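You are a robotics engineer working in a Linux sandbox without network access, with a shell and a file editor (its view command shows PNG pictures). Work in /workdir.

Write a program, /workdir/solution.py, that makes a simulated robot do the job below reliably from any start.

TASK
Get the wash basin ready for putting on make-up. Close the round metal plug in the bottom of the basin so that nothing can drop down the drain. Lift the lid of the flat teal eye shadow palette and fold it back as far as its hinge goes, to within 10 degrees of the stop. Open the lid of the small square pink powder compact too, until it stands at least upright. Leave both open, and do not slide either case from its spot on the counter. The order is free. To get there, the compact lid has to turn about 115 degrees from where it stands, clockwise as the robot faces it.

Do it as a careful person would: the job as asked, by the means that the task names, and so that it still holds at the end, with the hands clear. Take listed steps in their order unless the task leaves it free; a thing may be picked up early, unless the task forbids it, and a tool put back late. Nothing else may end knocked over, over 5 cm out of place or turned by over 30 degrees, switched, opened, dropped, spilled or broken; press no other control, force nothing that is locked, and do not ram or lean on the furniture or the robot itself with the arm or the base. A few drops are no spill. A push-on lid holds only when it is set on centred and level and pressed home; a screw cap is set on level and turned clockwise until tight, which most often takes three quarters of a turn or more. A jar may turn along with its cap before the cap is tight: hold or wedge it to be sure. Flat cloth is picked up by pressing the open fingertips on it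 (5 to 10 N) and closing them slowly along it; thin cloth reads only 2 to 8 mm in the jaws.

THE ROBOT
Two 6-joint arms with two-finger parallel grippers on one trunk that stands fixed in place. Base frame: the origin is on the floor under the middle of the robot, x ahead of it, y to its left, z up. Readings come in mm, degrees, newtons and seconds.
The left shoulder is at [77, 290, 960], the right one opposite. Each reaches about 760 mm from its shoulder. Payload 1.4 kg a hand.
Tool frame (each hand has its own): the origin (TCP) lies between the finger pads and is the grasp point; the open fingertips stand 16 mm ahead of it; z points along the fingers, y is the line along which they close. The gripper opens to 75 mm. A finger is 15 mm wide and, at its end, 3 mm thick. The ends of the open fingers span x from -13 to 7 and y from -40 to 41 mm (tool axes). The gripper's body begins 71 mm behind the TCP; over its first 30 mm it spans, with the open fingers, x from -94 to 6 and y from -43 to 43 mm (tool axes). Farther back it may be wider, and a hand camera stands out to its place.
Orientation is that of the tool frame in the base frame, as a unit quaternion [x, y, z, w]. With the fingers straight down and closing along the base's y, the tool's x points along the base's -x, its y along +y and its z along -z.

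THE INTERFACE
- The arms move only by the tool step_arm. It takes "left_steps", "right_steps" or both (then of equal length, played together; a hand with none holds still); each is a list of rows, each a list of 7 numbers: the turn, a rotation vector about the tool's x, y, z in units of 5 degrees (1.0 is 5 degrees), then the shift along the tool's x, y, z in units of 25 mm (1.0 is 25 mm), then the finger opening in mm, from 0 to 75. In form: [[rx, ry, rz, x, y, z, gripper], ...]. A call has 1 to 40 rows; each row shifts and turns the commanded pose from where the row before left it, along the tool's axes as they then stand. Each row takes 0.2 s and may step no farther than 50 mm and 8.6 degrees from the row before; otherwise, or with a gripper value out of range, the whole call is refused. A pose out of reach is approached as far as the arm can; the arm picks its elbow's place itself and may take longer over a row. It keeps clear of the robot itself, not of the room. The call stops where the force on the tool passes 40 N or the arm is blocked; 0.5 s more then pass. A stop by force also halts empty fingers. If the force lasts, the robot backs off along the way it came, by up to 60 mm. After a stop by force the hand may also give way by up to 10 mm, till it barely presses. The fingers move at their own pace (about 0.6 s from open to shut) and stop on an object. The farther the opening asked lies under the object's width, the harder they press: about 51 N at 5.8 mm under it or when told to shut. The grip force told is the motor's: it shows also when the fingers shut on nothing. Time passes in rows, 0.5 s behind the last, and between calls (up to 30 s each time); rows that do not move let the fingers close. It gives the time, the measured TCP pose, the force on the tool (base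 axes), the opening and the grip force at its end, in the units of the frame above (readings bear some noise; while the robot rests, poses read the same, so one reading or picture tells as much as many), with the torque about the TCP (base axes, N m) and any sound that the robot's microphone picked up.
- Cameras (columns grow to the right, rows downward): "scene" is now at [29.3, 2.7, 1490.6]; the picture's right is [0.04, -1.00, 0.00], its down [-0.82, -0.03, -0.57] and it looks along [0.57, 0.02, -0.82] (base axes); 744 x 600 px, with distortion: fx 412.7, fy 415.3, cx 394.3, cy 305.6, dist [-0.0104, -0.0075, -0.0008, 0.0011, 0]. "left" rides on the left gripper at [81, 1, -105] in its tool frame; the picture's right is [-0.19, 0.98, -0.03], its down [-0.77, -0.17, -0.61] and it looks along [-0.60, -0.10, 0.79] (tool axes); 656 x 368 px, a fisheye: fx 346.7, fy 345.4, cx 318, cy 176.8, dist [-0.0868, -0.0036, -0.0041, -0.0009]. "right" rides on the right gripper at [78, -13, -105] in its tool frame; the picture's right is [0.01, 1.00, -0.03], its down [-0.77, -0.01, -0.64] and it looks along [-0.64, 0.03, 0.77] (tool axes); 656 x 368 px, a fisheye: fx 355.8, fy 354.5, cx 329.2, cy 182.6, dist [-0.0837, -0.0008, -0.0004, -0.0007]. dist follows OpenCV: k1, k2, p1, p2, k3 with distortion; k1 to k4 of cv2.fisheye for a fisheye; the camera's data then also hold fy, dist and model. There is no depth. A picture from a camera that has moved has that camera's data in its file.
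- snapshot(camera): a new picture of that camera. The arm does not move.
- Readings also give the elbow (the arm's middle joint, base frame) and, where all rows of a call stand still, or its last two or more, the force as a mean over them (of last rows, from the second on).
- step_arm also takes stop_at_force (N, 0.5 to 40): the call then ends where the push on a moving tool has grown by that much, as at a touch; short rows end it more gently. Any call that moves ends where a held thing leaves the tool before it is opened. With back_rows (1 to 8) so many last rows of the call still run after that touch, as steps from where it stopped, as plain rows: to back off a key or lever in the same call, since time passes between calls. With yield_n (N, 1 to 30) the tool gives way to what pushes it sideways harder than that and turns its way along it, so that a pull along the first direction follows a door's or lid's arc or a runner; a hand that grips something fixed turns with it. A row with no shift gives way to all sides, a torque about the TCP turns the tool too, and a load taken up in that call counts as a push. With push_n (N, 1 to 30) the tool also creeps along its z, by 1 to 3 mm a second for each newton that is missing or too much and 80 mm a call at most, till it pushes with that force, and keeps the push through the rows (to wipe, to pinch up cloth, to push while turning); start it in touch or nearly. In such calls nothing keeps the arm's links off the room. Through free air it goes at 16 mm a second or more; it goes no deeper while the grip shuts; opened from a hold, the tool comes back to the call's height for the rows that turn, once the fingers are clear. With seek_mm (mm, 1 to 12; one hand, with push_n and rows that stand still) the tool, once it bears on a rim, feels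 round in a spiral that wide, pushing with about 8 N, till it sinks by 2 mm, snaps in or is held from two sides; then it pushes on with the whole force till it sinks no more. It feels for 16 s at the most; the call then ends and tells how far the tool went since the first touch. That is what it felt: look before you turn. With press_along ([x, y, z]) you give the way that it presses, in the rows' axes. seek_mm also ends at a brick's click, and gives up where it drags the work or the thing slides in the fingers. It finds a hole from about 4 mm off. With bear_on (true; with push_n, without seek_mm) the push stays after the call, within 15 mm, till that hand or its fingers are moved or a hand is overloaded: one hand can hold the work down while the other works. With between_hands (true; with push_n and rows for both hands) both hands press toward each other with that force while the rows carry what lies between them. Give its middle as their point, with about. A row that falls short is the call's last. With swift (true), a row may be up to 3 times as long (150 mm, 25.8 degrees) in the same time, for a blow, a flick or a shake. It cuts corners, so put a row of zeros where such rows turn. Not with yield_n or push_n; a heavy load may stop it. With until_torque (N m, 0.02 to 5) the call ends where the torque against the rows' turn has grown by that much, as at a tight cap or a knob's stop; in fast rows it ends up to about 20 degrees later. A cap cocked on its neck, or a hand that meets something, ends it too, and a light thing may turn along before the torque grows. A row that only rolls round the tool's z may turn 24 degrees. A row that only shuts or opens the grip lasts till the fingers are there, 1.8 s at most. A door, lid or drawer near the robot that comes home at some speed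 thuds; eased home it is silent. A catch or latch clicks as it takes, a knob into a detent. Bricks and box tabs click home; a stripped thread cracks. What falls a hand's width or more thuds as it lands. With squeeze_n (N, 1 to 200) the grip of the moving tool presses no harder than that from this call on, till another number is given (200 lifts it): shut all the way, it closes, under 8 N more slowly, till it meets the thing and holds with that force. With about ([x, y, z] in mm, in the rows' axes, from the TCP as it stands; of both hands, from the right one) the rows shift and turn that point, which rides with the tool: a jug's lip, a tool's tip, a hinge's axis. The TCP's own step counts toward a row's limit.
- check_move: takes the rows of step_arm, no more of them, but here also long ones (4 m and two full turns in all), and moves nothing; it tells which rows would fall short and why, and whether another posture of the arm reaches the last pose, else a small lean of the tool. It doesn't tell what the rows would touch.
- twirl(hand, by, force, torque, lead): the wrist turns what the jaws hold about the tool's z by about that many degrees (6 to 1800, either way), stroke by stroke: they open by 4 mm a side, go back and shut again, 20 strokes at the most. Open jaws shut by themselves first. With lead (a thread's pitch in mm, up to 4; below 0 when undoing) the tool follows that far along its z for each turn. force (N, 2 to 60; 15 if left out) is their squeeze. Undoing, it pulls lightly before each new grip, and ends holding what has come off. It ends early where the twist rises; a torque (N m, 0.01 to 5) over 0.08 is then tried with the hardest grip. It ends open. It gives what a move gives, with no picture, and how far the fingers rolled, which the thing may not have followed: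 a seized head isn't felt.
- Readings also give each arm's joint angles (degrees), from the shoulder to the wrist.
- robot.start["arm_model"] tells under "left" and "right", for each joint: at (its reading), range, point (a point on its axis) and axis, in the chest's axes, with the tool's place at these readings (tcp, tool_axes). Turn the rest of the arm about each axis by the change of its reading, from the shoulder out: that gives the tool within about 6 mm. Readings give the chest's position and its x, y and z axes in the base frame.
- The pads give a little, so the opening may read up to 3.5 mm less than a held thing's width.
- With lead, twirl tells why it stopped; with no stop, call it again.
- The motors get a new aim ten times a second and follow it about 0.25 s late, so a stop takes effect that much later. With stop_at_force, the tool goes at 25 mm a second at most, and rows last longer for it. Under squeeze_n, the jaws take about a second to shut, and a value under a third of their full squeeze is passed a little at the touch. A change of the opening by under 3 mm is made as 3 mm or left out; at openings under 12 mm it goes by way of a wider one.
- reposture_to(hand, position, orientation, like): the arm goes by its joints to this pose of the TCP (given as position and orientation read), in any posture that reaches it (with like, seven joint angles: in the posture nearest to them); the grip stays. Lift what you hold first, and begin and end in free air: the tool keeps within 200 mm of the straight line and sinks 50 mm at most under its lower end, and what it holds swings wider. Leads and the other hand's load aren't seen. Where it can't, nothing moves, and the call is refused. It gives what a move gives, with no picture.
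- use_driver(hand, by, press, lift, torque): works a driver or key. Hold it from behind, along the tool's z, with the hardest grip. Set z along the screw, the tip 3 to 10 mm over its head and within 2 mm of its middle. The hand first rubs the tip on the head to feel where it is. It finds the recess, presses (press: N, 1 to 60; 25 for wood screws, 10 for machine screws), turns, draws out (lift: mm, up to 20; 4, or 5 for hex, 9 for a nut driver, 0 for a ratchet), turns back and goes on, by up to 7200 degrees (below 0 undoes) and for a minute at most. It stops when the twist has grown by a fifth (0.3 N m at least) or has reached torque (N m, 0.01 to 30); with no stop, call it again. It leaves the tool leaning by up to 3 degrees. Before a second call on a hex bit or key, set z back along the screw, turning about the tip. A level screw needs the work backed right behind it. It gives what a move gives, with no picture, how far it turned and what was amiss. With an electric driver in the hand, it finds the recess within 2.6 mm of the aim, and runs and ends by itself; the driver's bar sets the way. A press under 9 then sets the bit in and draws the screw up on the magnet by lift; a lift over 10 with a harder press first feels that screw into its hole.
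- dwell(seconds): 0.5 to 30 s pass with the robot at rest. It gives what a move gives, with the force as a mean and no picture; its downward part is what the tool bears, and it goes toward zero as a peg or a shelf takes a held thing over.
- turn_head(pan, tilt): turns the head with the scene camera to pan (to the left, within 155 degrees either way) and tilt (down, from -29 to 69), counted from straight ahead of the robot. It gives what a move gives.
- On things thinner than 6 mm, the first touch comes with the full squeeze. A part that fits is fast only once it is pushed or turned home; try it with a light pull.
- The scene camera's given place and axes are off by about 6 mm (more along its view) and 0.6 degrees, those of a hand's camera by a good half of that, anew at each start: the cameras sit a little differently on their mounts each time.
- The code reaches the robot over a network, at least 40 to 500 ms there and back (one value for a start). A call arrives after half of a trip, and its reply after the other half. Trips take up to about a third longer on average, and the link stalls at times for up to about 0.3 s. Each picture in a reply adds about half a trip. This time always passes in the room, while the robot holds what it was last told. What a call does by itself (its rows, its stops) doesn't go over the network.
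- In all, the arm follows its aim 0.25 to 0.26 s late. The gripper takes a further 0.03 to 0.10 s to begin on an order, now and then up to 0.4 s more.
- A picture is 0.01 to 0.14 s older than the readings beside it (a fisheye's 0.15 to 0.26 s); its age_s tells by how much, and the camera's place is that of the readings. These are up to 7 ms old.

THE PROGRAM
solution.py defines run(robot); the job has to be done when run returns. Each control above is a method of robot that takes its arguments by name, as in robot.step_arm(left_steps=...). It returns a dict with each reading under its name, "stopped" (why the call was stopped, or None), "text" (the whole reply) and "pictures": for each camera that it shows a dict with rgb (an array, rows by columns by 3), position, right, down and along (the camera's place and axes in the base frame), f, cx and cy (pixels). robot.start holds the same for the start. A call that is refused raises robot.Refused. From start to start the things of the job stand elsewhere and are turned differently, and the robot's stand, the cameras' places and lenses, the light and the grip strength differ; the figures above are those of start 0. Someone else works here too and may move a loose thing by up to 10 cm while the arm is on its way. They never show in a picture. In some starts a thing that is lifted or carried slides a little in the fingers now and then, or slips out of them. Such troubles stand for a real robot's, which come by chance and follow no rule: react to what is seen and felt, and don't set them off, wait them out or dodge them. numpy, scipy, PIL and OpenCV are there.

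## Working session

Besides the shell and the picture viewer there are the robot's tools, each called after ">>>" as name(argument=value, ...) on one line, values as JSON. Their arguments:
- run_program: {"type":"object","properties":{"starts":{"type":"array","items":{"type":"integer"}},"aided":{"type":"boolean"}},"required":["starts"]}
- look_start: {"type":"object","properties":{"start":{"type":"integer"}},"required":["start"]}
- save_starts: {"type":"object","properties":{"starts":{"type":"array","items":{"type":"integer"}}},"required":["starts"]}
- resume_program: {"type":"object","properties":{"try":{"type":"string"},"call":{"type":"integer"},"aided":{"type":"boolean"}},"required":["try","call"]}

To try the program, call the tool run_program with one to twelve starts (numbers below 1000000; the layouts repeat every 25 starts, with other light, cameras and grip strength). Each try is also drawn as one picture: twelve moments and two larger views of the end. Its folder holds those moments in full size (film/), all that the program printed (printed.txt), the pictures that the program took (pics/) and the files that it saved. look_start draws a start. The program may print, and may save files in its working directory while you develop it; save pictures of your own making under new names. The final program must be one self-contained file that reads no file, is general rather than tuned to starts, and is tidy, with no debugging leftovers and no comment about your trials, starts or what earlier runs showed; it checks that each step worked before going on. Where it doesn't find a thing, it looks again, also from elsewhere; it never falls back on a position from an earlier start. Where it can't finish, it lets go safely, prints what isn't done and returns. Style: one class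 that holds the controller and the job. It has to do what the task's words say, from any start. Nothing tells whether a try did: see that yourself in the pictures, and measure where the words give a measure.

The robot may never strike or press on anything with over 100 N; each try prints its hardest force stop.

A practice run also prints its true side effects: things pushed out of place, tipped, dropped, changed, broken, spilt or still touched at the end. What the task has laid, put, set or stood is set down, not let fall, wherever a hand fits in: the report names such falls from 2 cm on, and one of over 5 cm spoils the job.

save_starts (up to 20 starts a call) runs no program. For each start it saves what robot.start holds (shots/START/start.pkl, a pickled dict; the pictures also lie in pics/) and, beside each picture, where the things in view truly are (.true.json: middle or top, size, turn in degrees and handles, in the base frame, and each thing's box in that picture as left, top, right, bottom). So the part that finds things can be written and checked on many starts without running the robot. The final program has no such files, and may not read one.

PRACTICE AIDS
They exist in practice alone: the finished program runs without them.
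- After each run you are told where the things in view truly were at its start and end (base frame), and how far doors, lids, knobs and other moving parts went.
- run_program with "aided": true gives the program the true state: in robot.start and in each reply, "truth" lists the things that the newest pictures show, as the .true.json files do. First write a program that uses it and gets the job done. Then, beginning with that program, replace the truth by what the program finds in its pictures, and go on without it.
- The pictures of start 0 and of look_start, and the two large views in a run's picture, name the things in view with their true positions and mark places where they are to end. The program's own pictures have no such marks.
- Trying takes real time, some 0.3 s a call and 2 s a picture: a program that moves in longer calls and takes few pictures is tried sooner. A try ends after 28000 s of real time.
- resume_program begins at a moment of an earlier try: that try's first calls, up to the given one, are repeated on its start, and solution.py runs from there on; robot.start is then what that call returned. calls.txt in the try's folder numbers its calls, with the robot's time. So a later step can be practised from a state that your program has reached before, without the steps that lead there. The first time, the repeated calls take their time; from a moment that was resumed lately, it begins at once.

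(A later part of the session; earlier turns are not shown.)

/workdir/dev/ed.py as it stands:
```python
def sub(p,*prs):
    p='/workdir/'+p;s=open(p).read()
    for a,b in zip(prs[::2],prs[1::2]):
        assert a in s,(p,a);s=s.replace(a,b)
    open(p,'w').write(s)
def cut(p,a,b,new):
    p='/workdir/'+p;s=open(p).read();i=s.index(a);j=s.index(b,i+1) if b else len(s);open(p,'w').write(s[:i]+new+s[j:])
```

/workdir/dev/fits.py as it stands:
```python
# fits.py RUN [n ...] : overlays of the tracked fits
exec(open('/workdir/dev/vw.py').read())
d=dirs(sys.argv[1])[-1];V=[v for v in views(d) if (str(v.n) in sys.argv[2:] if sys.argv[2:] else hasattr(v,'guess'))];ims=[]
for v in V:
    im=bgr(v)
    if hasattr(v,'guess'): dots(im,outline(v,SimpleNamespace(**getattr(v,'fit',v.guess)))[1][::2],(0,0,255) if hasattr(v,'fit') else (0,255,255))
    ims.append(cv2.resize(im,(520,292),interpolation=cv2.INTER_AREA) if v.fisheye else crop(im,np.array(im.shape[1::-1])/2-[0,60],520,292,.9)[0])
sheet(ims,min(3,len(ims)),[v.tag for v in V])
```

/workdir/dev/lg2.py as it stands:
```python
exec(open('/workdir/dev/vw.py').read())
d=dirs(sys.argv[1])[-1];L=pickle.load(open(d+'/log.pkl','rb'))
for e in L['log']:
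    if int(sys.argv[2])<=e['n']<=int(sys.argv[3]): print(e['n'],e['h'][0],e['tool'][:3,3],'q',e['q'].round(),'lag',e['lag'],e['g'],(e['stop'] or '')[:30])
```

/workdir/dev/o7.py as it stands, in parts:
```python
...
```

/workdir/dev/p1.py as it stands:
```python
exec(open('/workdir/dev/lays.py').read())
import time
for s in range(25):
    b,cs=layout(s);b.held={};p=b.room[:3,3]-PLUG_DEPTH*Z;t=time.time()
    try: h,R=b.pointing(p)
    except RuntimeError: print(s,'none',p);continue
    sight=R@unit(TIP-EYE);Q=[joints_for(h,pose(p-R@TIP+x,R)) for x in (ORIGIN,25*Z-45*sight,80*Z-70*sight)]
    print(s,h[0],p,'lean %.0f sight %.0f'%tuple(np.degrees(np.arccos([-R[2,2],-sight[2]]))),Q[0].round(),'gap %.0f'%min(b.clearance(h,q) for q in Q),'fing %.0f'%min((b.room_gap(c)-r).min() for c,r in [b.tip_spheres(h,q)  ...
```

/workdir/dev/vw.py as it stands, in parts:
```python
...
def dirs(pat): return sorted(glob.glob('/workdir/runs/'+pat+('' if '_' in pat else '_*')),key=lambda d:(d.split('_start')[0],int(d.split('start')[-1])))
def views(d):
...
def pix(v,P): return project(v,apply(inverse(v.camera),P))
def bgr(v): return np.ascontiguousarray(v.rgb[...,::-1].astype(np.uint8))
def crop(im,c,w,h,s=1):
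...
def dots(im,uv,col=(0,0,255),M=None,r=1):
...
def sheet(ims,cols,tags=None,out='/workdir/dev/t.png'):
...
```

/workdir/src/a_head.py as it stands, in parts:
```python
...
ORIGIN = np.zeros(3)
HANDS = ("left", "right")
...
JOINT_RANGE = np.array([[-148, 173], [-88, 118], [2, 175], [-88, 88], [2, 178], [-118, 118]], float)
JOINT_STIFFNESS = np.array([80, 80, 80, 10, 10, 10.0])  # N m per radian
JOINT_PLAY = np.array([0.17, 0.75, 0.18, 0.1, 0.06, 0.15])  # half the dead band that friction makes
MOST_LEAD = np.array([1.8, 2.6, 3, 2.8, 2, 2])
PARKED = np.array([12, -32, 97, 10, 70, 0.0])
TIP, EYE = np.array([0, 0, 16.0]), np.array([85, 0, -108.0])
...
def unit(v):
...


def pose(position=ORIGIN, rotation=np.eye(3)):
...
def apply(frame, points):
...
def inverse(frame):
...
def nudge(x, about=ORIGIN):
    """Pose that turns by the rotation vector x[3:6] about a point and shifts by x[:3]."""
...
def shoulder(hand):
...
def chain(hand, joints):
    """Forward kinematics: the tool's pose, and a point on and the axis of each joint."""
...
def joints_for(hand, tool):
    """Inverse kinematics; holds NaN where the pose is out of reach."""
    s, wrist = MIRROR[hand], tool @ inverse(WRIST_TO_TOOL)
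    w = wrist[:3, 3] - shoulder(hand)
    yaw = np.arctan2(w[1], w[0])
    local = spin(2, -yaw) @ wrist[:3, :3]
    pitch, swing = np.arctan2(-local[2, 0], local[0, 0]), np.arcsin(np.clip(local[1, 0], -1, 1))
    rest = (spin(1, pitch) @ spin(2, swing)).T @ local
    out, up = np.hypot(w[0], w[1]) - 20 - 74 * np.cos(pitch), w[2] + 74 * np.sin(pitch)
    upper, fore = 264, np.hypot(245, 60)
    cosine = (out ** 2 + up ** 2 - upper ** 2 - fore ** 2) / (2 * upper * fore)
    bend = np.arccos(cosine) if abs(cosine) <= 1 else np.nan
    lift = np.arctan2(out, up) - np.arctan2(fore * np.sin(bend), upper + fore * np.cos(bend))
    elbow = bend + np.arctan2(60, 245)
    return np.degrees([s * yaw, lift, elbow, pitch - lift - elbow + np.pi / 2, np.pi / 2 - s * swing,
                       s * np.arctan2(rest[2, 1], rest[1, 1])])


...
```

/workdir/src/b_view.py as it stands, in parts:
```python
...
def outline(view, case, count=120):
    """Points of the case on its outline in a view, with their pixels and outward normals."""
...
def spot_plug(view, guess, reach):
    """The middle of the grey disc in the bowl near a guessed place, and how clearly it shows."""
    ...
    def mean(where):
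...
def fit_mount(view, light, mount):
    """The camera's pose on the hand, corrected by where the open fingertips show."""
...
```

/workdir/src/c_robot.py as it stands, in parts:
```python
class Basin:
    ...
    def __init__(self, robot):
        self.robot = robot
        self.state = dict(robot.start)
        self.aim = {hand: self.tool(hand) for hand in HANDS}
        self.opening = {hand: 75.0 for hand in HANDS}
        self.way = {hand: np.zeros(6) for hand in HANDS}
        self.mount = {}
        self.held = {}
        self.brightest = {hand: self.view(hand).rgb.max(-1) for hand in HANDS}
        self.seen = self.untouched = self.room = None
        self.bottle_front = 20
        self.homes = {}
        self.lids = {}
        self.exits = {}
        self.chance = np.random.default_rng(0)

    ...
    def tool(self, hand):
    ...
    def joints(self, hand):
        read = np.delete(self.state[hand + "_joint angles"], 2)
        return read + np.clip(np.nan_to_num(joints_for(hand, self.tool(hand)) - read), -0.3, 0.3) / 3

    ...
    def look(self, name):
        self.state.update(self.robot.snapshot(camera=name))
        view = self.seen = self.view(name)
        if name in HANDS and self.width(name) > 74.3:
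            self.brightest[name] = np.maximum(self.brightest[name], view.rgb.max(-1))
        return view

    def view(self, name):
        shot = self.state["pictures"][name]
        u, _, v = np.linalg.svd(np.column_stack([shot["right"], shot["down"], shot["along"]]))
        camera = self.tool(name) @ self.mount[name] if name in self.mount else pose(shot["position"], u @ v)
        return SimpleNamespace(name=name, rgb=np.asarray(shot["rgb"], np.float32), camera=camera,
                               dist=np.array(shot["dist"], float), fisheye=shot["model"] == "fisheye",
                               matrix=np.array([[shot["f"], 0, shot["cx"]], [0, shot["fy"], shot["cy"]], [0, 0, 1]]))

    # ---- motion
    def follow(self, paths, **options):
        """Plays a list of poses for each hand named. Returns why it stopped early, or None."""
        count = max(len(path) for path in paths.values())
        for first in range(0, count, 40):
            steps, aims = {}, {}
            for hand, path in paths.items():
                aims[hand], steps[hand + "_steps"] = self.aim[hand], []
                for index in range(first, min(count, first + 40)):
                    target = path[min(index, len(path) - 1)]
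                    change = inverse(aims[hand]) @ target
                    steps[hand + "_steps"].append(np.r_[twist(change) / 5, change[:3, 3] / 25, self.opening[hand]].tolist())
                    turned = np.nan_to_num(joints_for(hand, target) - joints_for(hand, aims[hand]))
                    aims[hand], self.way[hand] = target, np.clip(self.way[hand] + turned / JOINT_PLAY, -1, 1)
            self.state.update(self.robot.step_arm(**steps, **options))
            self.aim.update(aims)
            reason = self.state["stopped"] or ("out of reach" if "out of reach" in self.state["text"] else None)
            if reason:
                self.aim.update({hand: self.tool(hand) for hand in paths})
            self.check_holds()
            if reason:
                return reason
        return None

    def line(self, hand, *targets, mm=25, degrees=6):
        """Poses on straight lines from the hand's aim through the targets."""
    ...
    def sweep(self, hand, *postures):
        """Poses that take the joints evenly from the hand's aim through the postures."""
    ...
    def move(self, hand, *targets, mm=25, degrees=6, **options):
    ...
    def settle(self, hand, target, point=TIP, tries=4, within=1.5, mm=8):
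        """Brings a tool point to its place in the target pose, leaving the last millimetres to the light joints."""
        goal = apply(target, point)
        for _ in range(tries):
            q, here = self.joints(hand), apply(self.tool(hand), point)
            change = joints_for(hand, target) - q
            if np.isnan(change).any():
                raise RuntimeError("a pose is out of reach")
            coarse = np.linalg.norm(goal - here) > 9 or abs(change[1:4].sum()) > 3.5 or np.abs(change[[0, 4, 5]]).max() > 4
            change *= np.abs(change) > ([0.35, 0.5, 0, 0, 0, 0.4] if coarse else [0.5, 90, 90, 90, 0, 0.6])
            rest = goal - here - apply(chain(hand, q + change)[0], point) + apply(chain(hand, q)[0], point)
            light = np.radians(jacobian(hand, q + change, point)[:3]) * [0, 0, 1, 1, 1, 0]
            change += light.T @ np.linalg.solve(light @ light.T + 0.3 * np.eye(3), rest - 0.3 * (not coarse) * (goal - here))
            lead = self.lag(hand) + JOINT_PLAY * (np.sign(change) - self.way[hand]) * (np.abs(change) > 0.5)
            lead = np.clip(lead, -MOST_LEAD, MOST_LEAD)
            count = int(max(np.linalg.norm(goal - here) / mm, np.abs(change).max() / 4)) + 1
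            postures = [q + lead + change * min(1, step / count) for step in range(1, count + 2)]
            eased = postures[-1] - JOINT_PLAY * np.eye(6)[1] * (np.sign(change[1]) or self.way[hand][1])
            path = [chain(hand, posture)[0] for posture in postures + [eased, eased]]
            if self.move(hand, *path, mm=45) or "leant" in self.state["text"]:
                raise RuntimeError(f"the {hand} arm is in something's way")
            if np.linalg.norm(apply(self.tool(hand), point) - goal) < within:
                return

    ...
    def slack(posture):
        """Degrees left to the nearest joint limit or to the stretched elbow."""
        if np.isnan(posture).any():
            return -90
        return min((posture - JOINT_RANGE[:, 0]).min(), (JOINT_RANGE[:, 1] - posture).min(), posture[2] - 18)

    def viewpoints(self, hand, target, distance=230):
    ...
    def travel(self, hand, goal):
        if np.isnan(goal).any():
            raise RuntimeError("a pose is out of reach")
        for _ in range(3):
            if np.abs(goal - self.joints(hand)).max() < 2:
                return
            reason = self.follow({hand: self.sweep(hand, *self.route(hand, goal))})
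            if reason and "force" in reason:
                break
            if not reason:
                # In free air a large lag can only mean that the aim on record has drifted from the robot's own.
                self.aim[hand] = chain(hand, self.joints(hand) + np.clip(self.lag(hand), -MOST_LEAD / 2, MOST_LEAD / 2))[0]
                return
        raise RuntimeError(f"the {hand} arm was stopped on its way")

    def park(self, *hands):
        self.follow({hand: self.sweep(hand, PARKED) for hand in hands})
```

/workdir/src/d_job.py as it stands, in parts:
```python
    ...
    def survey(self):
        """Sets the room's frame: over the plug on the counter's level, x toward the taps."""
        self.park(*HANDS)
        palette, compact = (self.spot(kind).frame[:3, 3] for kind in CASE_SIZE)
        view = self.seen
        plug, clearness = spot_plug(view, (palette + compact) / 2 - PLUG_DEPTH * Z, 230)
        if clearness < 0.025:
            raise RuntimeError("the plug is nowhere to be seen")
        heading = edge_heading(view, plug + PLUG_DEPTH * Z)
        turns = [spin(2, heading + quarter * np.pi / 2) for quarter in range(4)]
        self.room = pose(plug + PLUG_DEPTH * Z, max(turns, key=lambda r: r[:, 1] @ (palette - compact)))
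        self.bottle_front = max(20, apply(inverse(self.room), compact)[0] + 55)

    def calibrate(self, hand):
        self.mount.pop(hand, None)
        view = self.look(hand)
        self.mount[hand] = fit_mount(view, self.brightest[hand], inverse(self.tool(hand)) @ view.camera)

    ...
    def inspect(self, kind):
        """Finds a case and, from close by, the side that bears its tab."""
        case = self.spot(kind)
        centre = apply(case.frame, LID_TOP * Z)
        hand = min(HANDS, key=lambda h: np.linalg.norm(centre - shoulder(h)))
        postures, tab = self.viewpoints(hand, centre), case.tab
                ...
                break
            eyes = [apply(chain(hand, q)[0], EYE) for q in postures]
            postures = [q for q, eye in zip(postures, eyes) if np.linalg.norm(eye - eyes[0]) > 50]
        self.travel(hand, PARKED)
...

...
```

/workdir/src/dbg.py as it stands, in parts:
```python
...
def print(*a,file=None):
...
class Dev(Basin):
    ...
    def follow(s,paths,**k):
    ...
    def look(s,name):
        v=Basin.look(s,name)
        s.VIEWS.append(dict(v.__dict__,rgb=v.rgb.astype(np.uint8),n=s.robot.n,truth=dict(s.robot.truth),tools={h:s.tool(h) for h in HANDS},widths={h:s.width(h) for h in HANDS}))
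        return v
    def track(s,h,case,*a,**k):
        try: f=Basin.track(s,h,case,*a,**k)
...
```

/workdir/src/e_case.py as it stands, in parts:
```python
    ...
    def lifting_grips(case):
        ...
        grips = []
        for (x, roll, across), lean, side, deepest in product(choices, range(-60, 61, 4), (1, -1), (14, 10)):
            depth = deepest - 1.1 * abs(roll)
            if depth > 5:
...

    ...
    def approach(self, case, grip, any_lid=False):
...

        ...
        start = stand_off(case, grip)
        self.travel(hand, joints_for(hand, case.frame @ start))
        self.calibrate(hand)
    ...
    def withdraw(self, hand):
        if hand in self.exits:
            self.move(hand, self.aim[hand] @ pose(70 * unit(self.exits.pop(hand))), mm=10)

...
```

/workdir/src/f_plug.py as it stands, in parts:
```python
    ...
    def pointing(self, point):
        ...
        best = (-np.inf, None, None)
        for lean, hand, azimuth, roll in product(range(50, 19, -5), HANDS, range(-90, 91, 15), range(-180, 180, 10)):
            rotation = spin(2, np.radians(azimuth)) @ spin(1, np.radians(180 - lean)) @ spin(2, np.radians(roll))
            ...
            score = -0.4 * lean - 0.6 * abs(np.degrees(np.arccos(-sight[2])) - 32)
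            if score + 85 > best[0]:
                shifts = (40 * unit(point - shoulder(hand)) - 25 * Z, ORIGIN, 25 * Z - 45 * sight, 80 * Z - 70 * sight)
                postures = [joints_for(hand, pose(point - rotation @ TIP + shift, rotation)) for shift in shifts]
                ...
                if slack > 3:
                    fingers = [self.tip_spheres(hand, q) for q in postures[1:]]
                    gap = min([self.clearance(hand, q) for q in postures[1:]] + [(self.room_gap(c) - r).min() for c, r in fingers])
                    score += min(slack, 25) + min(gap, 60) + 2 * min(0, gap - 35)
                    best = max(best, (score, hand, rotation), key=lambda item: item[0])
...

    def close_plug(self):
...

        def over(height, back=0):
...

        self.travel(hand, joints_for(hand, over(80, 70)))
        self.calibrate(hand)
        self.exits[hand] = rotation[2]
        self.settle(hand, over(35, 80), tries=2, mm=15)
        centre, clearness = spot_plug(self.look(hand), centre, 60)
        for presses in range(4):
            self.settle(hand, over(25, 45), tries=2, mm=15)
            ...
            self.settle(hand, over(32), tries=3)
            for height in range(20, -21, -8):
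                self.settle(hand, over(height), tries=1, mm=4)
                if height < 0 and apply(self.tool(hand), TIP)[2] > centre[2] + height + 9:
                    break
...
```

```bash
cd /workdir && python - <<'E'
import sys;sys.path.insert(0,'dev')
from ed import *
sub('src/a_head.py','"""Inverse kinematics; holds NaN where the pose is out of reach."""','"""Inverse kinematics; the farther a pose lies out of reach, the more the elbow comes out overstretched."""',
"    bend = np.arccos(cosine) if abs(cosine) <= 1 else np.nan\n    lift = np.arctan2(out, up) - np.arctan2(fore * np.sin(bend), upper + fore * np.cos(bend))",
"    bend = np.arccos(max(cosine, -1)) if cosine < 1 else -min(np.arccosh(cosine), 1.5)\n    lift = np.arctan2(out, up) - np.arctan2(fore * np.sin(bend), upper + fore * np.cos(bend))",
"JOINT_STIFFNESS = np.array([80, 80, 80, 10, 10, 10.0])  # N m per radian\n","STRAIGHT_ELBOW = 13.8\n")
sub('src/c_robot.py',"np.clip(np.nan_to_num(joints_for(hand, self.tool(hand)) - read), -0.3, 0.3)","np.clip(joints_for(hand, self.tool(hand)) - read, -0.3, 0.3)",
"np.nan_to_num(joints_for(hand, target) - joints_for(hand, aims[hand]))","joints_for(hand, target) - joints_for(hand, aims[hand])",
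"""        goal = apply(target, point)
""","""        goal, wanted = apply(target, point), self.posture(hand, target, point)
""",
"""            change = joints_for(hand, target) - q
            if np.isnan(change).any():
                raise RuntimeError("a pose is out of reach")
""","""            change = wanted - q
""",
'''        """Degrees left to the nearest joint limit or to the stretched elbow."""
        if np.isnan(posture).any():
            return -90
        return min((posture - JOINT_RANGE[:, 0]).min(), (JOINT_RANGE[:, 1] - posture).min(), posture[2] - 18)
''','''        """Degrees left to the nearest joint limit, or millimetres to the stretched arm."""
        bend = posture[2] - STRAIGHT_ELBOW
        return min((posture - JOINT_RANGE[:, 0]).min(), (JOINT_RANGE[:, 1] - posture).min(), bend * abs(bend) / 51)

    def posture(self, hand, target, point=TIP):
        """The joints for a pose. Where it is just out of reach, the tool tilts about a point, mostly in the jaws' plane."""
        def tilted(x):
            return joints_for(hand, target @ nudge(np.r_[ORIGIN, x * [0.25, 1, 0.25]], point))

        x = least_squares(lambda x: np.r_[x / 5, max(0, 5 - self.slack(tilted(x)))], ORIGIN).x
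        if self.slack(tilted(x)) < 1 or np.linalg.norm(x) > 30:
            raise RuntimeError("a pose is out of reach")
        return tilted(x)
''',
"""        if np.isnan(goal).any():
            raise RuntimeError("a pose is out of reach")
""","")
sub('src/e_case.py',"self.travel(hand, joints_for(hand, case.frame @ start))","self.travel(hand, self.posture(hand, case.frame @ start))",
"self.travel(hand, joints_for(hand, over(","self.travel(hand, self.posture(hand, over(",
"            self.move(hand, self.aim[hand] @ pose(70 * unit(self.exits.pop(hand))), mm=10)","""            away = self.aim[hand] @ pose(70 * unit(self.exits.pop(hand)))
            self.move(hand, *[chain(hand, self.posture(hand, tool))[0] for tool in self.line(hand, away, mm=10)])""")
sub('src/f_plug.py',"(40 * unit(point - shoulder(hand)) - 25 * Z, ORIGIN, 25 * Z - 45 * sight, 80 * Z - 70 * sight)","(ORIGIN, 25 * Z - 45 * sight, 35 * Z - 80 * sight)",
"range(50, 19, -5)","range(15, 61, 5)",
"score + 85 > best[0]","score + 95 > best[0]",
"for q in postures[1:]]\n","for q in postures]\n","for q in postures[1:]] +","for q in postures] +",
"score += min(slack, 25) + min(gap, 60) + 2 * min(0, gap - 35)","score += 1.5 * min(slack, 35) + min(gap, 40) + 2 * min(0, gap - 25)",
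"self.travel(hand, joints_for(hand, over(80, 70)))","self.travel(hand, self.posture(hand, pose(-30 * self.room[:3, 0]) @ over(80, 70)))",
"""        self.settle(hand, over(35, 80), tries=2, mm=15)
        centre, clearness = spot_plug(self.look(hand), centre, 60)
""","""        centre = spot_plug(self.look(hand), centre, 70)[0]
        self.settle(hand, over(45, 70), tries=2, mm=15)
        centre = spot_plug(self.look(hand), centre, 40)[0]
""",
"range(20, -21, -8)","range(20, -21 - 8 * presses, -8)","centre[2] + height + 9:","centre[2] + height + 11 + 8 * presses:")
E
python dev/p1.py & (python dev/o7.py $(seq 0 24) > /tmp/o7.txt) ; wait; cat /tmp/o7.txt
```

```text
0 r [ 588. -122.  684.] lean 30 sight 58 [ 26.  72.  59.  25. 109. -13.] gap 30 fing 36 2.7s
1 l [518. 348. 686.] lean 25 sight 34 [-18.  55.  99.   9.  72.  65.] gap 26 fing 34 2.3s
2 l [694. 194. 695.] lean 30 sight 40 [ 4. 80. 44. 26. 85. 90.] gap 22 fing 44 2.3s
3 r [691. -33. 679.] lean 40 sight 55 [ 23.  88.  36.  18. 105.  98.] gap 6 fing 53 1.9s
4 l [586.  -1. 694.] lean 25 sight 48 [27. 74. 54. 28. 95. 81.] gap 31 fing 33 2.4s
5 l [613. -42. 685.] lean 30 sight 48 [30. 83. 39. 28. 97. 93.] gap 21 fing 34 3.4s
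6 l [532. 342. 687.] lean 25 sight 34 [-17.  57.  95.  10.  72.  66.] gap 26 fing 34 2.3s
7 l [560. -61. 677.] lean 30 sight 55 [ 35.  76.  55.  21. 100.  77.] gap 26 fing 35 3.5s
8 l [593.  -1. 690.] lean 25 sight 42 [25. 76. 52. 27. 88. 85.] gap 28 fing 36 2.5s
9 r [623. -96. 685.] lean 35 sight 62 [ 26.  75.  57.  16. 105. -28.] gap 18 fing 29 3.1s
10 r [619. -71. 692.] lean 35 sight 59 [ 29.  76.  53.  20. 106. -35.] gap 19 fing 29 3.2s
11 l [495. 409. 690.] lean 25 sight 34 [-27.  55.  97.  13.  69.  56.] gap 28 fing 33 2.1s
12 l [627.  -5. 686.] lean 30 sight 48 [ 30.  80.  45.  25.  83. -93.] gap 21 fing 46 3.0s
13 l [592. -40. 688.] lean 30 sight 52 [31. 77. 50. 24. 98. 84.] gap 23 fing 35 3.7s
14 l [608. -11. 696.] lean 30 sight 52 [ 32.  76.  51.  24.  83. -82.] gap 23 fing 44 3.3s
15 r [ 636. -109.  686.] lean 35 sight 59 [ 25.  76.  55.  17. 104. -39.] gap 19 fing 28 2.8s
16 r [576. -60. 694.] lean 30 sight 58 [ 31.  71.  60.  23. 105. -22.] gap 30 fing 30 2.9s
17 l [489. 391. 689.] lean 25 sight 34 [-25.  54. 102.  10.  70.  58.] gap 28 fing 33 2.2s
18 l [552. -23. 694.] lean 25 sight 42 [27. 72. 59. 25. 82. 73.] gap 28 fing 37 2.4s
19 l [610. -15. 680.] lean 30 sight 52 [ 32.  79.  47.  24.  83. -81.] gap 23 fing 44 3.4s
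20 r [558. -75. 679.] lean 30 sight 58 [ 32.  72.  60.  26. 111.  -7.] gap 30 fing 38 3.1s
21 l [555. 357. 683.] lean 20 sight 29 [-17.  62.  83.  21.  76.  75.] gap 29 fing 26 2.0s
22 l [503. 380. 684.] lean 20 sight 33 [-20.  52. 104.   7.  79.  76.] gap 29 fing 28 1.7s
23 l [700.  42. 693.] lean 40 sight 51 [19. 87. 36. 17. 93. 93.] gap 6 fing 54 1.8s
24 l [623. -31. 690.] lean 30 sight 48 [28. 84. 37. 30. 97. 92.] gap 21 fing 37 3.1s
 0 k0.99 l  -2(x-54 z  49  -4) set -16  62   65 | meet  39  27  34 || k1.07 r  25(x  0 z   0   0) set   8 103    0 | meet  40  33  16 ||
 1 k1.04 l  20(x 22 z -12   0) set  23 119  -20 | meet  40  40  33 || k1.02 l  25(x  0 z   0   0) set  18 103   15 | meet  40  33  21 ||
 2 k0.95 l  19(x-22 z  27   0) set  12 119   60 | meet  38  26  34 || k1.02 r  23(x  0 z   0  19) set  25 119    0 | meet  41  40  26 ||
 3 none                                                           k1.05 r  25(x  0 z   0   0) set  14 103   50 | meet  14  37  25 ||
 4 k1.07 l   7(x-22 z  47   2) set  24 119   10 | meet  39  31  24 || k0.95 r  25(x  0 z   0   0) set   6 103   -5 | meet  40  31  19 ||
 5 none                                                           k1.03 r  25(x  0 z   0   0) set   7 103   10 | meet  40  39  34 ||
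 6 k0.99 l  -4(x 22 z  23   7) set  25 119    0 | meet  39  33  17 || k1.08 l  25(x  0 z   0   0) set  25 119    0 | meet  40  39  27 ||
 7 k0.94 l  19(x-22 z  27   0) set  20 119   55 | meet  38  26  30 || k1.00 r  22(x  0 z   0  27) set  18 103    5 | meet  41  40  35 ||
 8 k0.94 l  18(x 22 z -37   0) set  20 119  -55 | meet  39  40  38 || k1.02 l  21(x  0 z -37   0) set  21 119  -40 | meet  39  40  38 ||
 9 k1.00 l  -9(x 55 z -40   6) set  21 119  -40 | meet  38  40  31 || k1.05 r  25(x  0 z   0   0) set  -2  88    0 | meet  40  34  16 ||
10 k0.98 l  16(x-36 z  37   0) set   1 119   60 | meet  39  29  36 || k0.98 r  25(x  0 z   0   0) set  18 103    5 | meet  40  35  22 ||
11 k0.96 l -58(x 52 z  23   7) set  25 119    0 | meet  39  33  21 || k0.93 l  20(x  0 z   0  37) set  25 119    0 | meet  41  40  28 ||
12 k1.02 l  18(x 22 z -34   0) set  20 119  -55 | meet  39  40  38 || k0.95 r  23(x  0 z -19   0) set  -6  75  -15 | meet  40  33  37 ||
13 k1.00 l -12(x 36 z  42   5) set  24 119   15 | meet  39  33  27 || k0.98 r  25(x  0 z   0   0) set  -2  88    0 | meet  40  29  23 ||
14 k0.93 l  10(x-50 z  40   0) set  20 119   50 | meet  39  27  29 || k0.98 r  23(x  0 z   0 -23) set  19 119   50 | meet  38  40  38 ||
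15 k1.00 l   8(x-55 z  49   0) set  21 119   40 | meet  39  27  27 || k1.03 r  25(x  0 z   0   0) set  18 103  -10 | meet  40  35  18 ||
16 k1.00 l -14(x-55 z  42   5) set  20 119   50 | meet  39  27  29 || k0.98 r  25(x  0 z   0   0) set  18 103  -10 | meet  40  30  21 ||
17 k1.01 l  19(x-22 z  27   0) set  22 119   25 | meet  39  29  25 || k1.07 l  25(x  0 z   0   0) set  15 103  -25 | meet  32  39  38 ||
18 none                                                           k0.97 r  25(x  0 z   0   0) set  -2  88    0 | meet  40  31  31 ||
19 k1.00 l   2(x-36 z  49   2) set  23 119   20 | meet  39  27  14 || k0.95 r  25(x  0 z   0   0) set  20 119    0 | meet  40  40  28 ||
20 k1.04 l  18(x-22 z  37   0) set  21 119   40 | meet  39  26  24 || k0.92 l  23(x  0 z   0 -19) set -11  62    5 | meet  39  40  26 ||
21 k0.99 l   8(x 22 z  -8   8) set  25 119    0 | meet  40  40  22 || k0.98 l  25(x  0 z   0   0) set  24 119    5 | meet  39  40  16 ||
22 k1.04 l  -9(x-58 z  40   6) set  24 119   10 | meet  39  33  27 || k1.03 l  25(x  0 z   0   0) set   3 103   30 | meet  40  32  40 ||
23 k1.08 l-102(x-60 z -23  -7) set -32  62  -15 | meet  39  39  27 || k1.02 r   7(x  0 z -42   0) set  -1 103  -60 | meet  39  35  37 ||
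24 none                                                           k1.07 r  25(x  0 z   0   0) set  18 103  -10 | meet  40  31  25 ||
```

```bash
cd /workdir && for s in 0 10; do grep -B9 -A1 'slipped\|missed' runs/068_start$s/track.txt | cut -c1-150; done; for s in 0 2 4 6 10; do awk '/^TAKE/{t=$0} / sup /{w=$(NF-1); if(w<73&&w>45&&t!=""){print t; print prev; print $0; t=""}; prev=$0}' runs/068_start$s/track.txt; done; python dev/fits.py 068_start10 $(grep -B3 missed runs/068_start10/track.txt | cut -d' ' -f1)
```

```text
98 r sup 0.84 k1.070 L0 [29.5 16.8 76.8] y [  0  56 -13] 74.9 -0.0
101 r sup 0.88 k1.070 L0 [41.8  4.5 72.2] y [ -1  56 -11] 74.9 -0.0
103 r sup 0.88 k1.070 L0 [14.8  6.2 51.9] y [  1  56 -11] 74.9 -0.0
107 r sup 0.89 k1.070 L0 [ 2.4  1.1 41.3] y [  0  56 -11] 74.9 -0.0
109 r sup 0.88 k1.070 L0 [ 3.6 -0.2 22.2] y [  0  56 -11] 74.9 -0.0
113 r sup 0.89 k1.070 L0 [ 1.4 -3.4 24. ] y [ -1  56 -11] 74.9 0.0
116 r sup 0.88 k1.070 L0 [ 3.5 -4.1 14.1] y [ 0 57 -2] 74.9 -0.0
120 r sup 0.92 k1.070 L0 [ 2.9  2.6 14.4] y [ 2 57 -1] 74.9 -0.0
123 r sup 0.84 k1.070 L0 [ 2.5  0.9 14.4] y [ 1 57 -1] 63.5 0.1
Trying again, as the compact has slipped from a hand.
127 l sup 0.63 k1.070 L60 [-2.8 -0.3  6.8] y [-1 57 -1] 58.1 111.6
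SETTING (0, 5, -1) 103 18
56 r sup 0.77 k0.988 L0 [-0.2  0.5  4.8] y [57  0  1] 58.5 -0.0
58 r sup 0.77 k0.988 L0 [-0.1  1.2  6.2] y [57  0  1] 58.5 0.0
TAKE compact left [ 0.  -0.1  6.4] [-55.9   2.2  82.9] score 32
61 l sup 0.80 k0.988 L0 [ -0.7   1.7 -47. ] y [ 5 57  1] 74.9 0.0
63 l sup 0.82 k0.988 L0 [ 14.2  -7.7 -51.5] y [ 1 57 -6] 74.9 0.0
65 l sup 0.78 k0.988 L0 [  5.5   0.6 -28.8] y [-1 57 -1] 74.9 0.0
69 l sup 0.84 k0.988 L0 [  2.3   1.7 -17.3] y [-1 57  0] 74.9 0.0
73 l sup 0.76 k0.988 L0 [ 3.8 -1.7  6. ] y [ 0 57  1] 74.9 0.0
Trying again, as the left hand has missed the compact.
77 r sup 0.81 k0.988 L0 [-0.1  0.5  5.3] y [57  0  2] 58.5 0.0
TAKE compact right [0.  0.  6.3] [   0.    0. -100.] score 25
61 r sup 0.91 k1.068 L0 [ 1.7 -0.2  6.4] y [57  0  0] 74.9 -0.0
64 r sup 0.68 k1.070 L0 [-0.  -0.5  6.9] y [57  0  0] 63.5 -0.0
TAKE compact left [ 0.  -0.1  6.4] [-55.9   2.2  82.9] score 30
86 l sup 0.88 k1.070 L0 [-3.1  1.3  6.8] y [-1 57 -1] 74.9 -0.0
89 l sup 0.79 k1.070 L0 [-3.  -0.   6.8] y [-1 57 -1] 58.1 -0.0
TAKE compact right [ 0.   2.2 14.8] [-55.9  -2.2 -82.9] score 16
120 r sup 0.92 k1.070 L0 [ 2.9  2.6 14.4] y [ 2 57 -1] 74.9 -0.0
123 r sup 0.84 k1.070 L0 [ 2.5  0.9 14.4] y [ 1 57 -1] 63.5 0.1
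TAKE compact right [  0.  -13.7  47.6] [  0.  -50.  -86.6] score 20
133 r sup 0.91 k1.070 L110 [ -0.7  18.4 101.4] y [  1  51 -26] 74.9 111.4
135 l sup 0.59 k1.070 L105 [-2.8 -0.   7.1] y [ 0 57  1] 58.1 111.4
TAKE palette left [-22.    0.    5.9] [ 46.9   0.  -88.3] score 19
102 l sup 0.87 k0.911 L0 [-21.4   0.7   4.5] y [ 0 57 -1] 75.0 -0.0
105 l sup 0.87 k0.951 L0 [-29.    0.3   7.6] y [ 0 57 -1] 65.8 -0.0
TAKE palette right [ 0.  -0.1  8.2] [29.2  2.5 95.6] score 36
137 r sup 0.91 k0.951 L0 [0.6 2.3 7.6] y [ 0 57 -1] 75.0 -0.0
140 r sup 0.89 k0.951 L0 [-0.1 -0.7  8.1] y [ 0 57 -2] 67.5 -0.0
TAKE palette left [-24.   -0.2  12.4] [ 55.9   4.3 -82.8] score 26
168 l sup 0.69 k0.951 L0 [-22.3   4.1  11.3] y [ 0 57  3] 75.0 -0.0
171 l sup 0.69 k0.951 L0 [-23.1   0.4  11.5] y [ 0 57  3] 66.0 0.0
TAKE compact right [0.  0.  4.5] [   0.    0. -100.] score 25
53 r sup 0.95 k0.976 L0 [-0.3  0.6  4.8] y [57  0  0] 75.0 -0.0
56 r sup 0.78 k0.955 L0 [-0.6 -1.   2.2] y [57 -1 -2] 56.5 -0.0
TAKE compact left [ 0.  -0.1  6.4] [-55.9   2.2  82.9] score 34
76 l sup 0.96 k0.955 L0 [ 3.3 -0.5  5.4] y [ 0 57  0] 75.0 0.0
79 l sup 0.88 k0.955 L0 [3.  0.1 5. ] y [ 0 57  0] 51.6 0.0
TAKE compact right [ 0.   2.  12.7] [-55.9  -2.2 -82.9] score 18
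98 r sup 0.93 k0.955 L0 [ 3.1  0.3 14. ] y [-1 57 -2] 75.0 -0.0
101 r sup 0.93 k0.955 L0 [ 3.3  1.7 14.2] y [-1 57 -2] 53.9 0.1
TAKE compact left [0.  2.2 6.7] [   0.    0. -100.] score 25
58 l sup 0.97 k1.091 L0 [-0.4  2.3  5.8] y [ 0 57  0] 75.0 -0.0
61 l sup 0.88 k1.056 L0 [2.1 1.1 1.8] y [ 0 57  0] 61.5 -0.0
TAKE compact right [-18.   -0.1   6.4] [55.9  2.2 82.9] score 22
84 r sup 0.84 k1.056 L0 [-17.3  -1.4   5.6] y [ 0 57 -1] 75.0 -0.0
87 r sup 0.81 k1.056 L0 [-17.2  -0.1   6. ] y [-1 57 -1] 58.4 0.0
TAKE compact left [ 0.   2.2 14.6] [ 55.9  -2.2 -82.9] score 31
105 l sup 0.86 k1.056 L0 [-0.1  2.2 14.3] y [ 1 57 -1] 74.5 -0.0
108 l sup 0.87 k1.056 L0 [-0.   0.8 14.4] y [ 1 57 -1] 61.5 0.0
TAKE compact right [0.  0.  4.6] [   0.    0. -100.] score 25
48 r sup 0.88 k0.977 L0 [-2.5 -0.3  5.9] y [57  0  0] 74.9 -0.0
51 r sup 0.74 k0.988 L0 [-0.   1.   5.4] y [57  0  1] 58.5 -0.0
TAKE compact left [ 0.  -0.1  6.4] [-55.9   2.2  82.9] score 32
73 l sup 0.76 k0.988 L0 [ 3.8 -1.7  6. ] y [ 0 57  1] 74.9 0.0
77 r sup 0.81 k0.988 L0 [-0.1  0.5  5.3] y [57  0  2] 58.5 0.0
TAKE compact left [ 0.  -0.1  6.4] [-55.9   2.2  82.9] score 34
95 l sup 0.68 k0.988 L0 [ 1.2 -2.5  6.2] y [ 0 57  0] 74.9 -0.0
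98 l sup 0.68 k0.988 L0 [ 2.4 -0.9  6. ] y [ 2 57  2] 54.3 0.0
TAKE compact right [ 0.   2.  11.8] [-29.2  -2.5 -95.6] score 3
120 r sup 0.72 k0.988 L0 [ 7.4  1.6 13.3] y [ 0 57 -1] 74.5 -0.0
123 r sup 0.69 k0.988 L0 [ 7.4  2.  13.8] y [ 0 57  1] 59.7 -0.0
```

```bash
cd /workdir && python dev/lg2.py 068_start10 70 76; python dev/lg2.py 068_start10 92 97; cat > dev/tips.py <<'E'
# tips.py RUN n... : fits with the model's fingertips, zoomed
exec(open('/workdir/dev/vw.py').read())
d=dirs(sys.argv[1])[-1];V=[v for v in views(d) if str(v.n) in sys.argv[2:]];ims=[]
for v in V:
    w=v.widths[v.name]/2;T=v.tools[v.name]
    P=pix(v,apply(T,[[5.5,-w-2.1,16],[5.5,w+2.1,16]]))
    im,M=crop(np.uint8(255*(bgr(v)/255)**.6),P.mean(0),780,520,2.6);dots(im,P,(0,255,0),M,2)
    if hasattr(v,'fit'): dots(im,outline(v,SimpleNamespace(**v.fit))[1][::2],M=M)
    ims.append(im)
sheet(ims,2,[v.tag for v in V])
E
python dev/tips.py 068_start10 73 98 77 101
```

```text
70 l [ 338.1  -36.9 1168.6] q [ 37. -12. 129. -39.  44. -39.] lag [ 0.2 -0.3 -0.3  0.3  0.1 -0.2] 74.9 
71 l [ 338.4  -36.6 1168.7] q [ 37. -12. 129. -39.  44. -39.] lag [ 0.2 -0.3 -0.   0.2  0.2 -0.2] 74.9 
72 l [ 338.2  -36.6 1168.1] q [ 37. -12. 129. -39.  44. -39.] lag [ 0.2 -0.3  0.2 -0.1  0.3 -0.2] 74.9 
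74 l [ 338.3  -36.4 1168.6] q [ 37. -12. 129. -39.  44. -39.] lag [ 0.2 -0.2  0.2 -0.   0.2 -0.2] 44.8 
75 l [ 338.2  -36.5 1168.6] q [ 37. -12. 129. -39.  44. -39.] lag [ 0.2 -0.2  0.2 -0.   0.2 -0.2] 74.9 
76 l [ 357.8   19.7 1138.6] q [ 25. -12. 137. -51.  33. -35.] lag [-0.1  0.7  0.5 -0.9 -0.2  0.2] 74.9 
92 l [ 408.8  -78.8 1199.2] q [ 41.  12. 120. -68.  55. -78.] lag [ 0.2 -0.2 -0.7  0.5  0.2 -0.1] 74.9 
93 l [ 409.1  -79.4 1200.4] q [ 41.  12. 119. -68.  55. -78.] lag [ 0.2 -0.2 -0.4  0.4  0.1 -0.1] 74.9 
94 l [ 409.   -79.3 1200.6] q [ 41.  12. 119. -68.  55. -79.] lag [ 0.2 -0.2 -0.2  0.7 -0.1 -0.6] 74.9 
96 l [ 410.3  -80.5 1198. ] q [ 41.  12. 119. -67.  55. -79.] lag [ 0.2 -0.3 -0.1 -0.3 -0.  -0.2] 54.7 
97 l [ 410.1  -80.6 1198.2] q [ 41.  12. 119. -67.  55. -79.] lag [ 0.2 -0.2 -0.1 -0.3 -0.1 -0.2] 54.3 
```

View /workdir/dev/t.png

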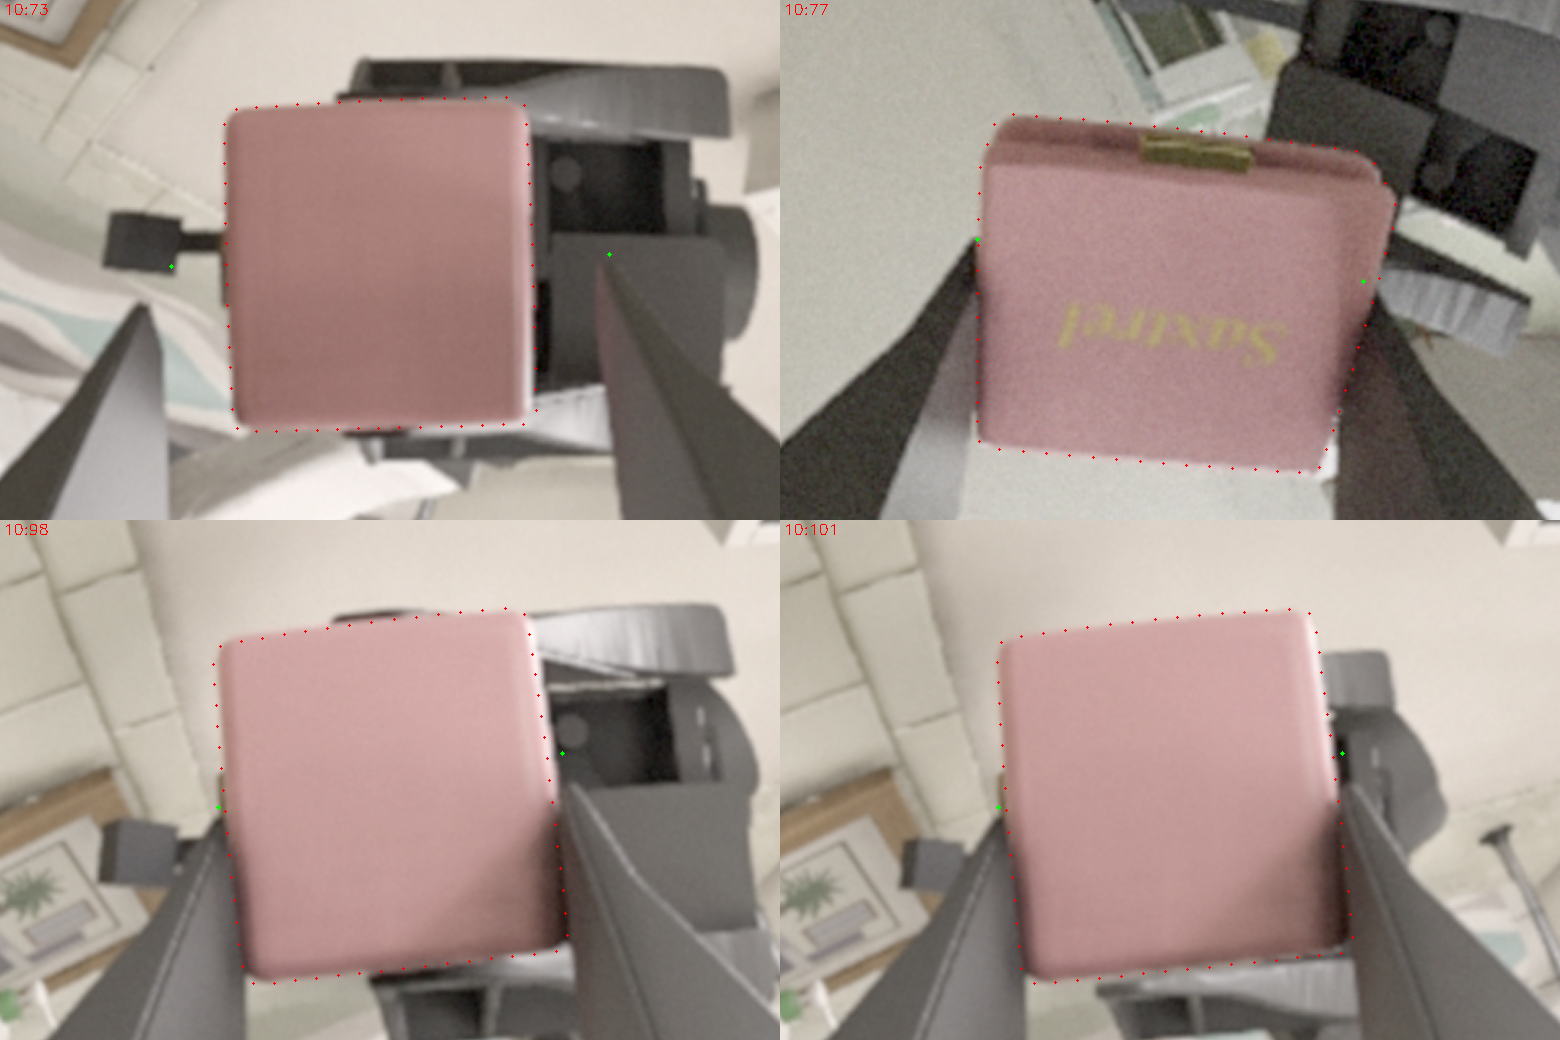

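```bash
cd /workdir && cat > dev/cal.py <<'E'
exec(open('/workdir/dev/vw.py').read())
ims=[];tags=[]
tips=np.array([[5.5,-39.6,16],[5.5,39.6,16]])
for d in dirs('067')+dirs('068'):
    V=views(d)
    for h in HANDS:
        W=[v for v in V if v.name==h]
        if not W: continue
        P=np.array([pix(v,apply(v.tools[h],tips)).ravel() for v in W if hasattr(v,'guess')] or [[0]*4])
        U=P[np.r_[True,np.abs(np.diff(P,axis=0)).max(1)>.8]]
        print(d[-8:],h[0],'given',pix(W[0],apply(W[0].tools[h],tips)).ravel().round(),*U.round().astype(int))
        O=[v.rgb.max(-1) for v in W if v.widths[h]>74.3]
        c=pix(W[0],apply(W[0].tools[h],tips))
        im,M=crop(cv2.cvtColor(np.uint8(np.max(O,0)),8),c.mean(0)+[0,10],390,130,1.45);dots(im,U,M=M);dots(im,c,(0,255,0),M)
        ims.append(im);tags.append(d[-2:]+h[0])
sheet(ims,4,tags)
E
python dev/cal.py
```

```text
7_start1 l given [217. 172. 406. 158.] [214 176 404 162]
7_start1 r given [244. 129. 433. 139.] [259 129 435 140]
7_start8 l given [230. 168. 407. 146.] [231 169 412 147]
7_start8 r given [230. 180. 403. 176.] [231 174 403 169]
7_start9 l given [240. 169. 418. 169.] [241 160 417 169] [231 169 407 160] [231 169 401 161] [232 170 416 171]
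7_start9 r given [223. 170. 398. 185.] [223 166 399 180] [220 168 399 181]
8_start0 l given [254. 156. 436. 124.] [252 158 435 125]
8_start0 r given [250. 132. 442. 132.] [254 134 446 134] [252 135 446 134]
8_start2 l given [241. 141. 419. 118.] [236 135 416 112]
8_start2 r given [238. 161. 416. 170.] [232 142 408 168] [237 142 409 167] [240 143 409 168] [236 162 408 171] [241 143 409 167] [236 162 408 171] [241 141 409 167]
8_start4 l given [197. 156. 386. 140.] [204 148 392 134]
8_start4 r given [242. 168. 423. 177.] [248 166 425 174]
8_start6 l given [242. 150. 427. 144.] [242 153 428 147] [239 155 428 148]
8_start6 r given [206. 122. 384. 143.] [203 107 388 129]
8_start7 l given [227. 176. 412. 148.] [0 0 0 0]
_start10 l given [234. 122. 420. 106.] [238 108 406 103] [225 120 403  92]
_start10 r given [245. 133. 433. 153.] [250 128 435 148]
```

View /workdir/dev/t.png

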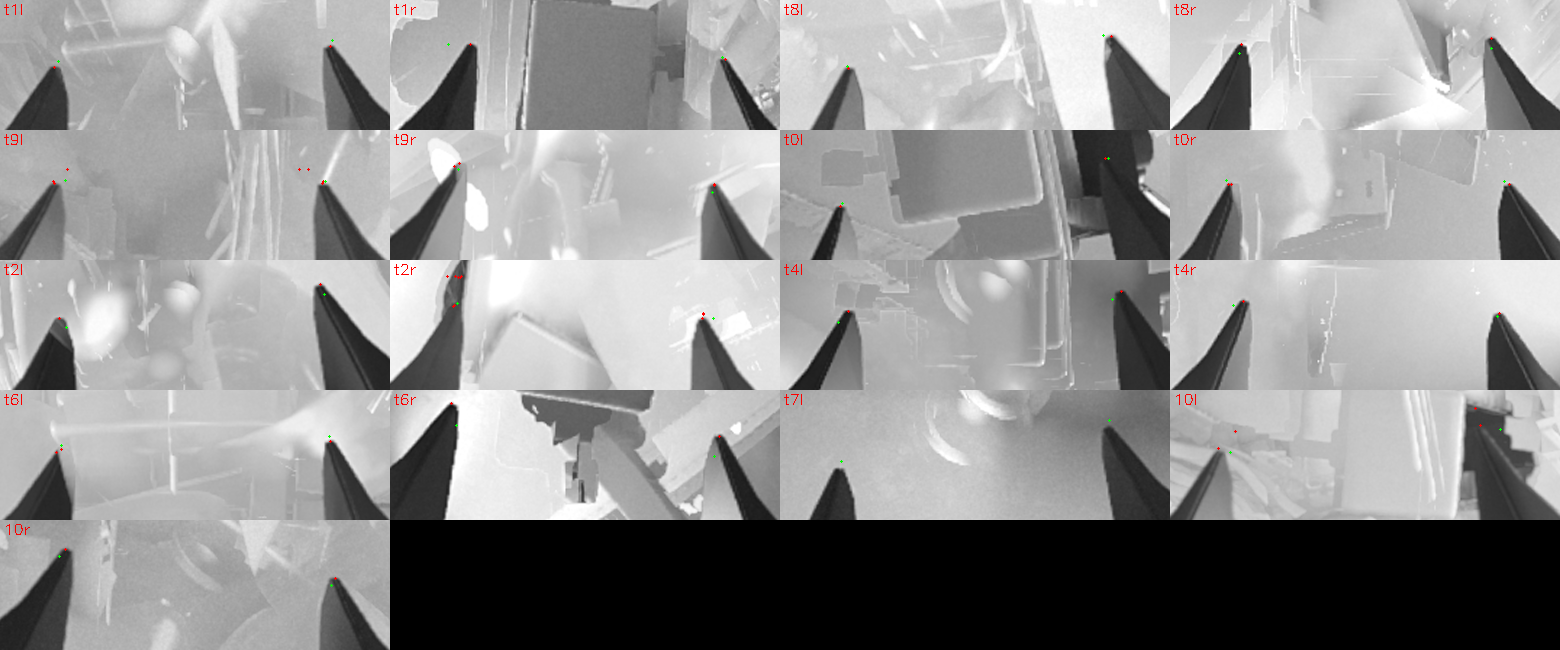

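```bash
cd /workdir && python - <<'E'
import sys;sys.path.insert(0,'dev')
from ed import *
sub('src/c_robot.py',"        self.brightest = {hand: self.view(hand).rgb.max(-1) for hand in HANDS}\n","")
cut('src/c_robot.py',"        view = self.seen = self.view(name)","        shot = self.state","")
sub('src/c_robot.py',"""        return SimpleNamespace(name=name, rgb=np.asarray(shot["rgb"], np.float32), camera=camera,
                               dist=np.array(shot["dist"], float), fisheye=shot["model"] == "fisheye",
                               matrix=np.array([[shot["f"], 0, shot["cx"]], [0, shot["fy"], shot["cy"]], [0, 0, 1]]))
""","""        matrix = np.array([[shot["f"], 0, shot["cx"]], [0, shot["fy"], shot["cy"]], [0, 0, 1]])
        self.seen = SimpleNamespace(rgb=np.asarray(shot["rgb"], np.float32), camera=camera, matrix=matrix,
                                    dist=np.array(shot["dist"], float), fisheye=shot["model"] == "fisheye")
        return self.seen
""")
cut('src/c_robot.py',"\n    def park(","","")
cut('src/d_job.py',"    def calibrate","    def track",'''    def calibrate(self):
        """Raises the hands and finds how their cameras sit, from the fingertips against changing backgrounds."""
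        views = {hand: [] for hand in HANDS}
        for swing in (60, 45, 30, 15, 0):
            self.follow({hand: self.sweep(hand, PARKED + [0, 0, 0, swing, 0, 0]) for hand in HANDS})
            for hand in HANDS:
                views[hand].append(self.look(hand))
        for hand, (*others, view) in views.items():
            light = np.percentile([each.rgb.max(-1) for each in (*others, view)], 75, axis=0)
            self.mount[hand] = fit_mount(view, light, inverse(self.tool(hand)) @ view.camera)

''')
sub('src/d_job.py',"        self.park(*HANDS)\n","        self.calibrate()\n","            self.calibrate(hand)\n","")
sub('src/e_case.py',"        self.calibrate(hand)\n","","(1, -1), (14, 10)):\n            depth = deepest - 1.1 * abs(roll)","(1, -1), (12, 9)):\n            depth = deepest + abs(lean) / 20 - 1.1 * abs(roll)")
sub('src/f_plug.py',"        self.calibrate(hand)\n","")
sub('src/dbg.py',"dict(v.__dict__,rgb","dict(v.__dict__,name=name,rgb")
sub('dev/cal.py',"dirs('067')+dirs('068')","dirs(sys.argv[1])","for v in W if hasattr(v,'guess')]","for v in W[5:]]","np.max(O,0)","np.percentile(O[:5],75,axis=0)")
E
src/mk j6
```

```text
(no output)
```

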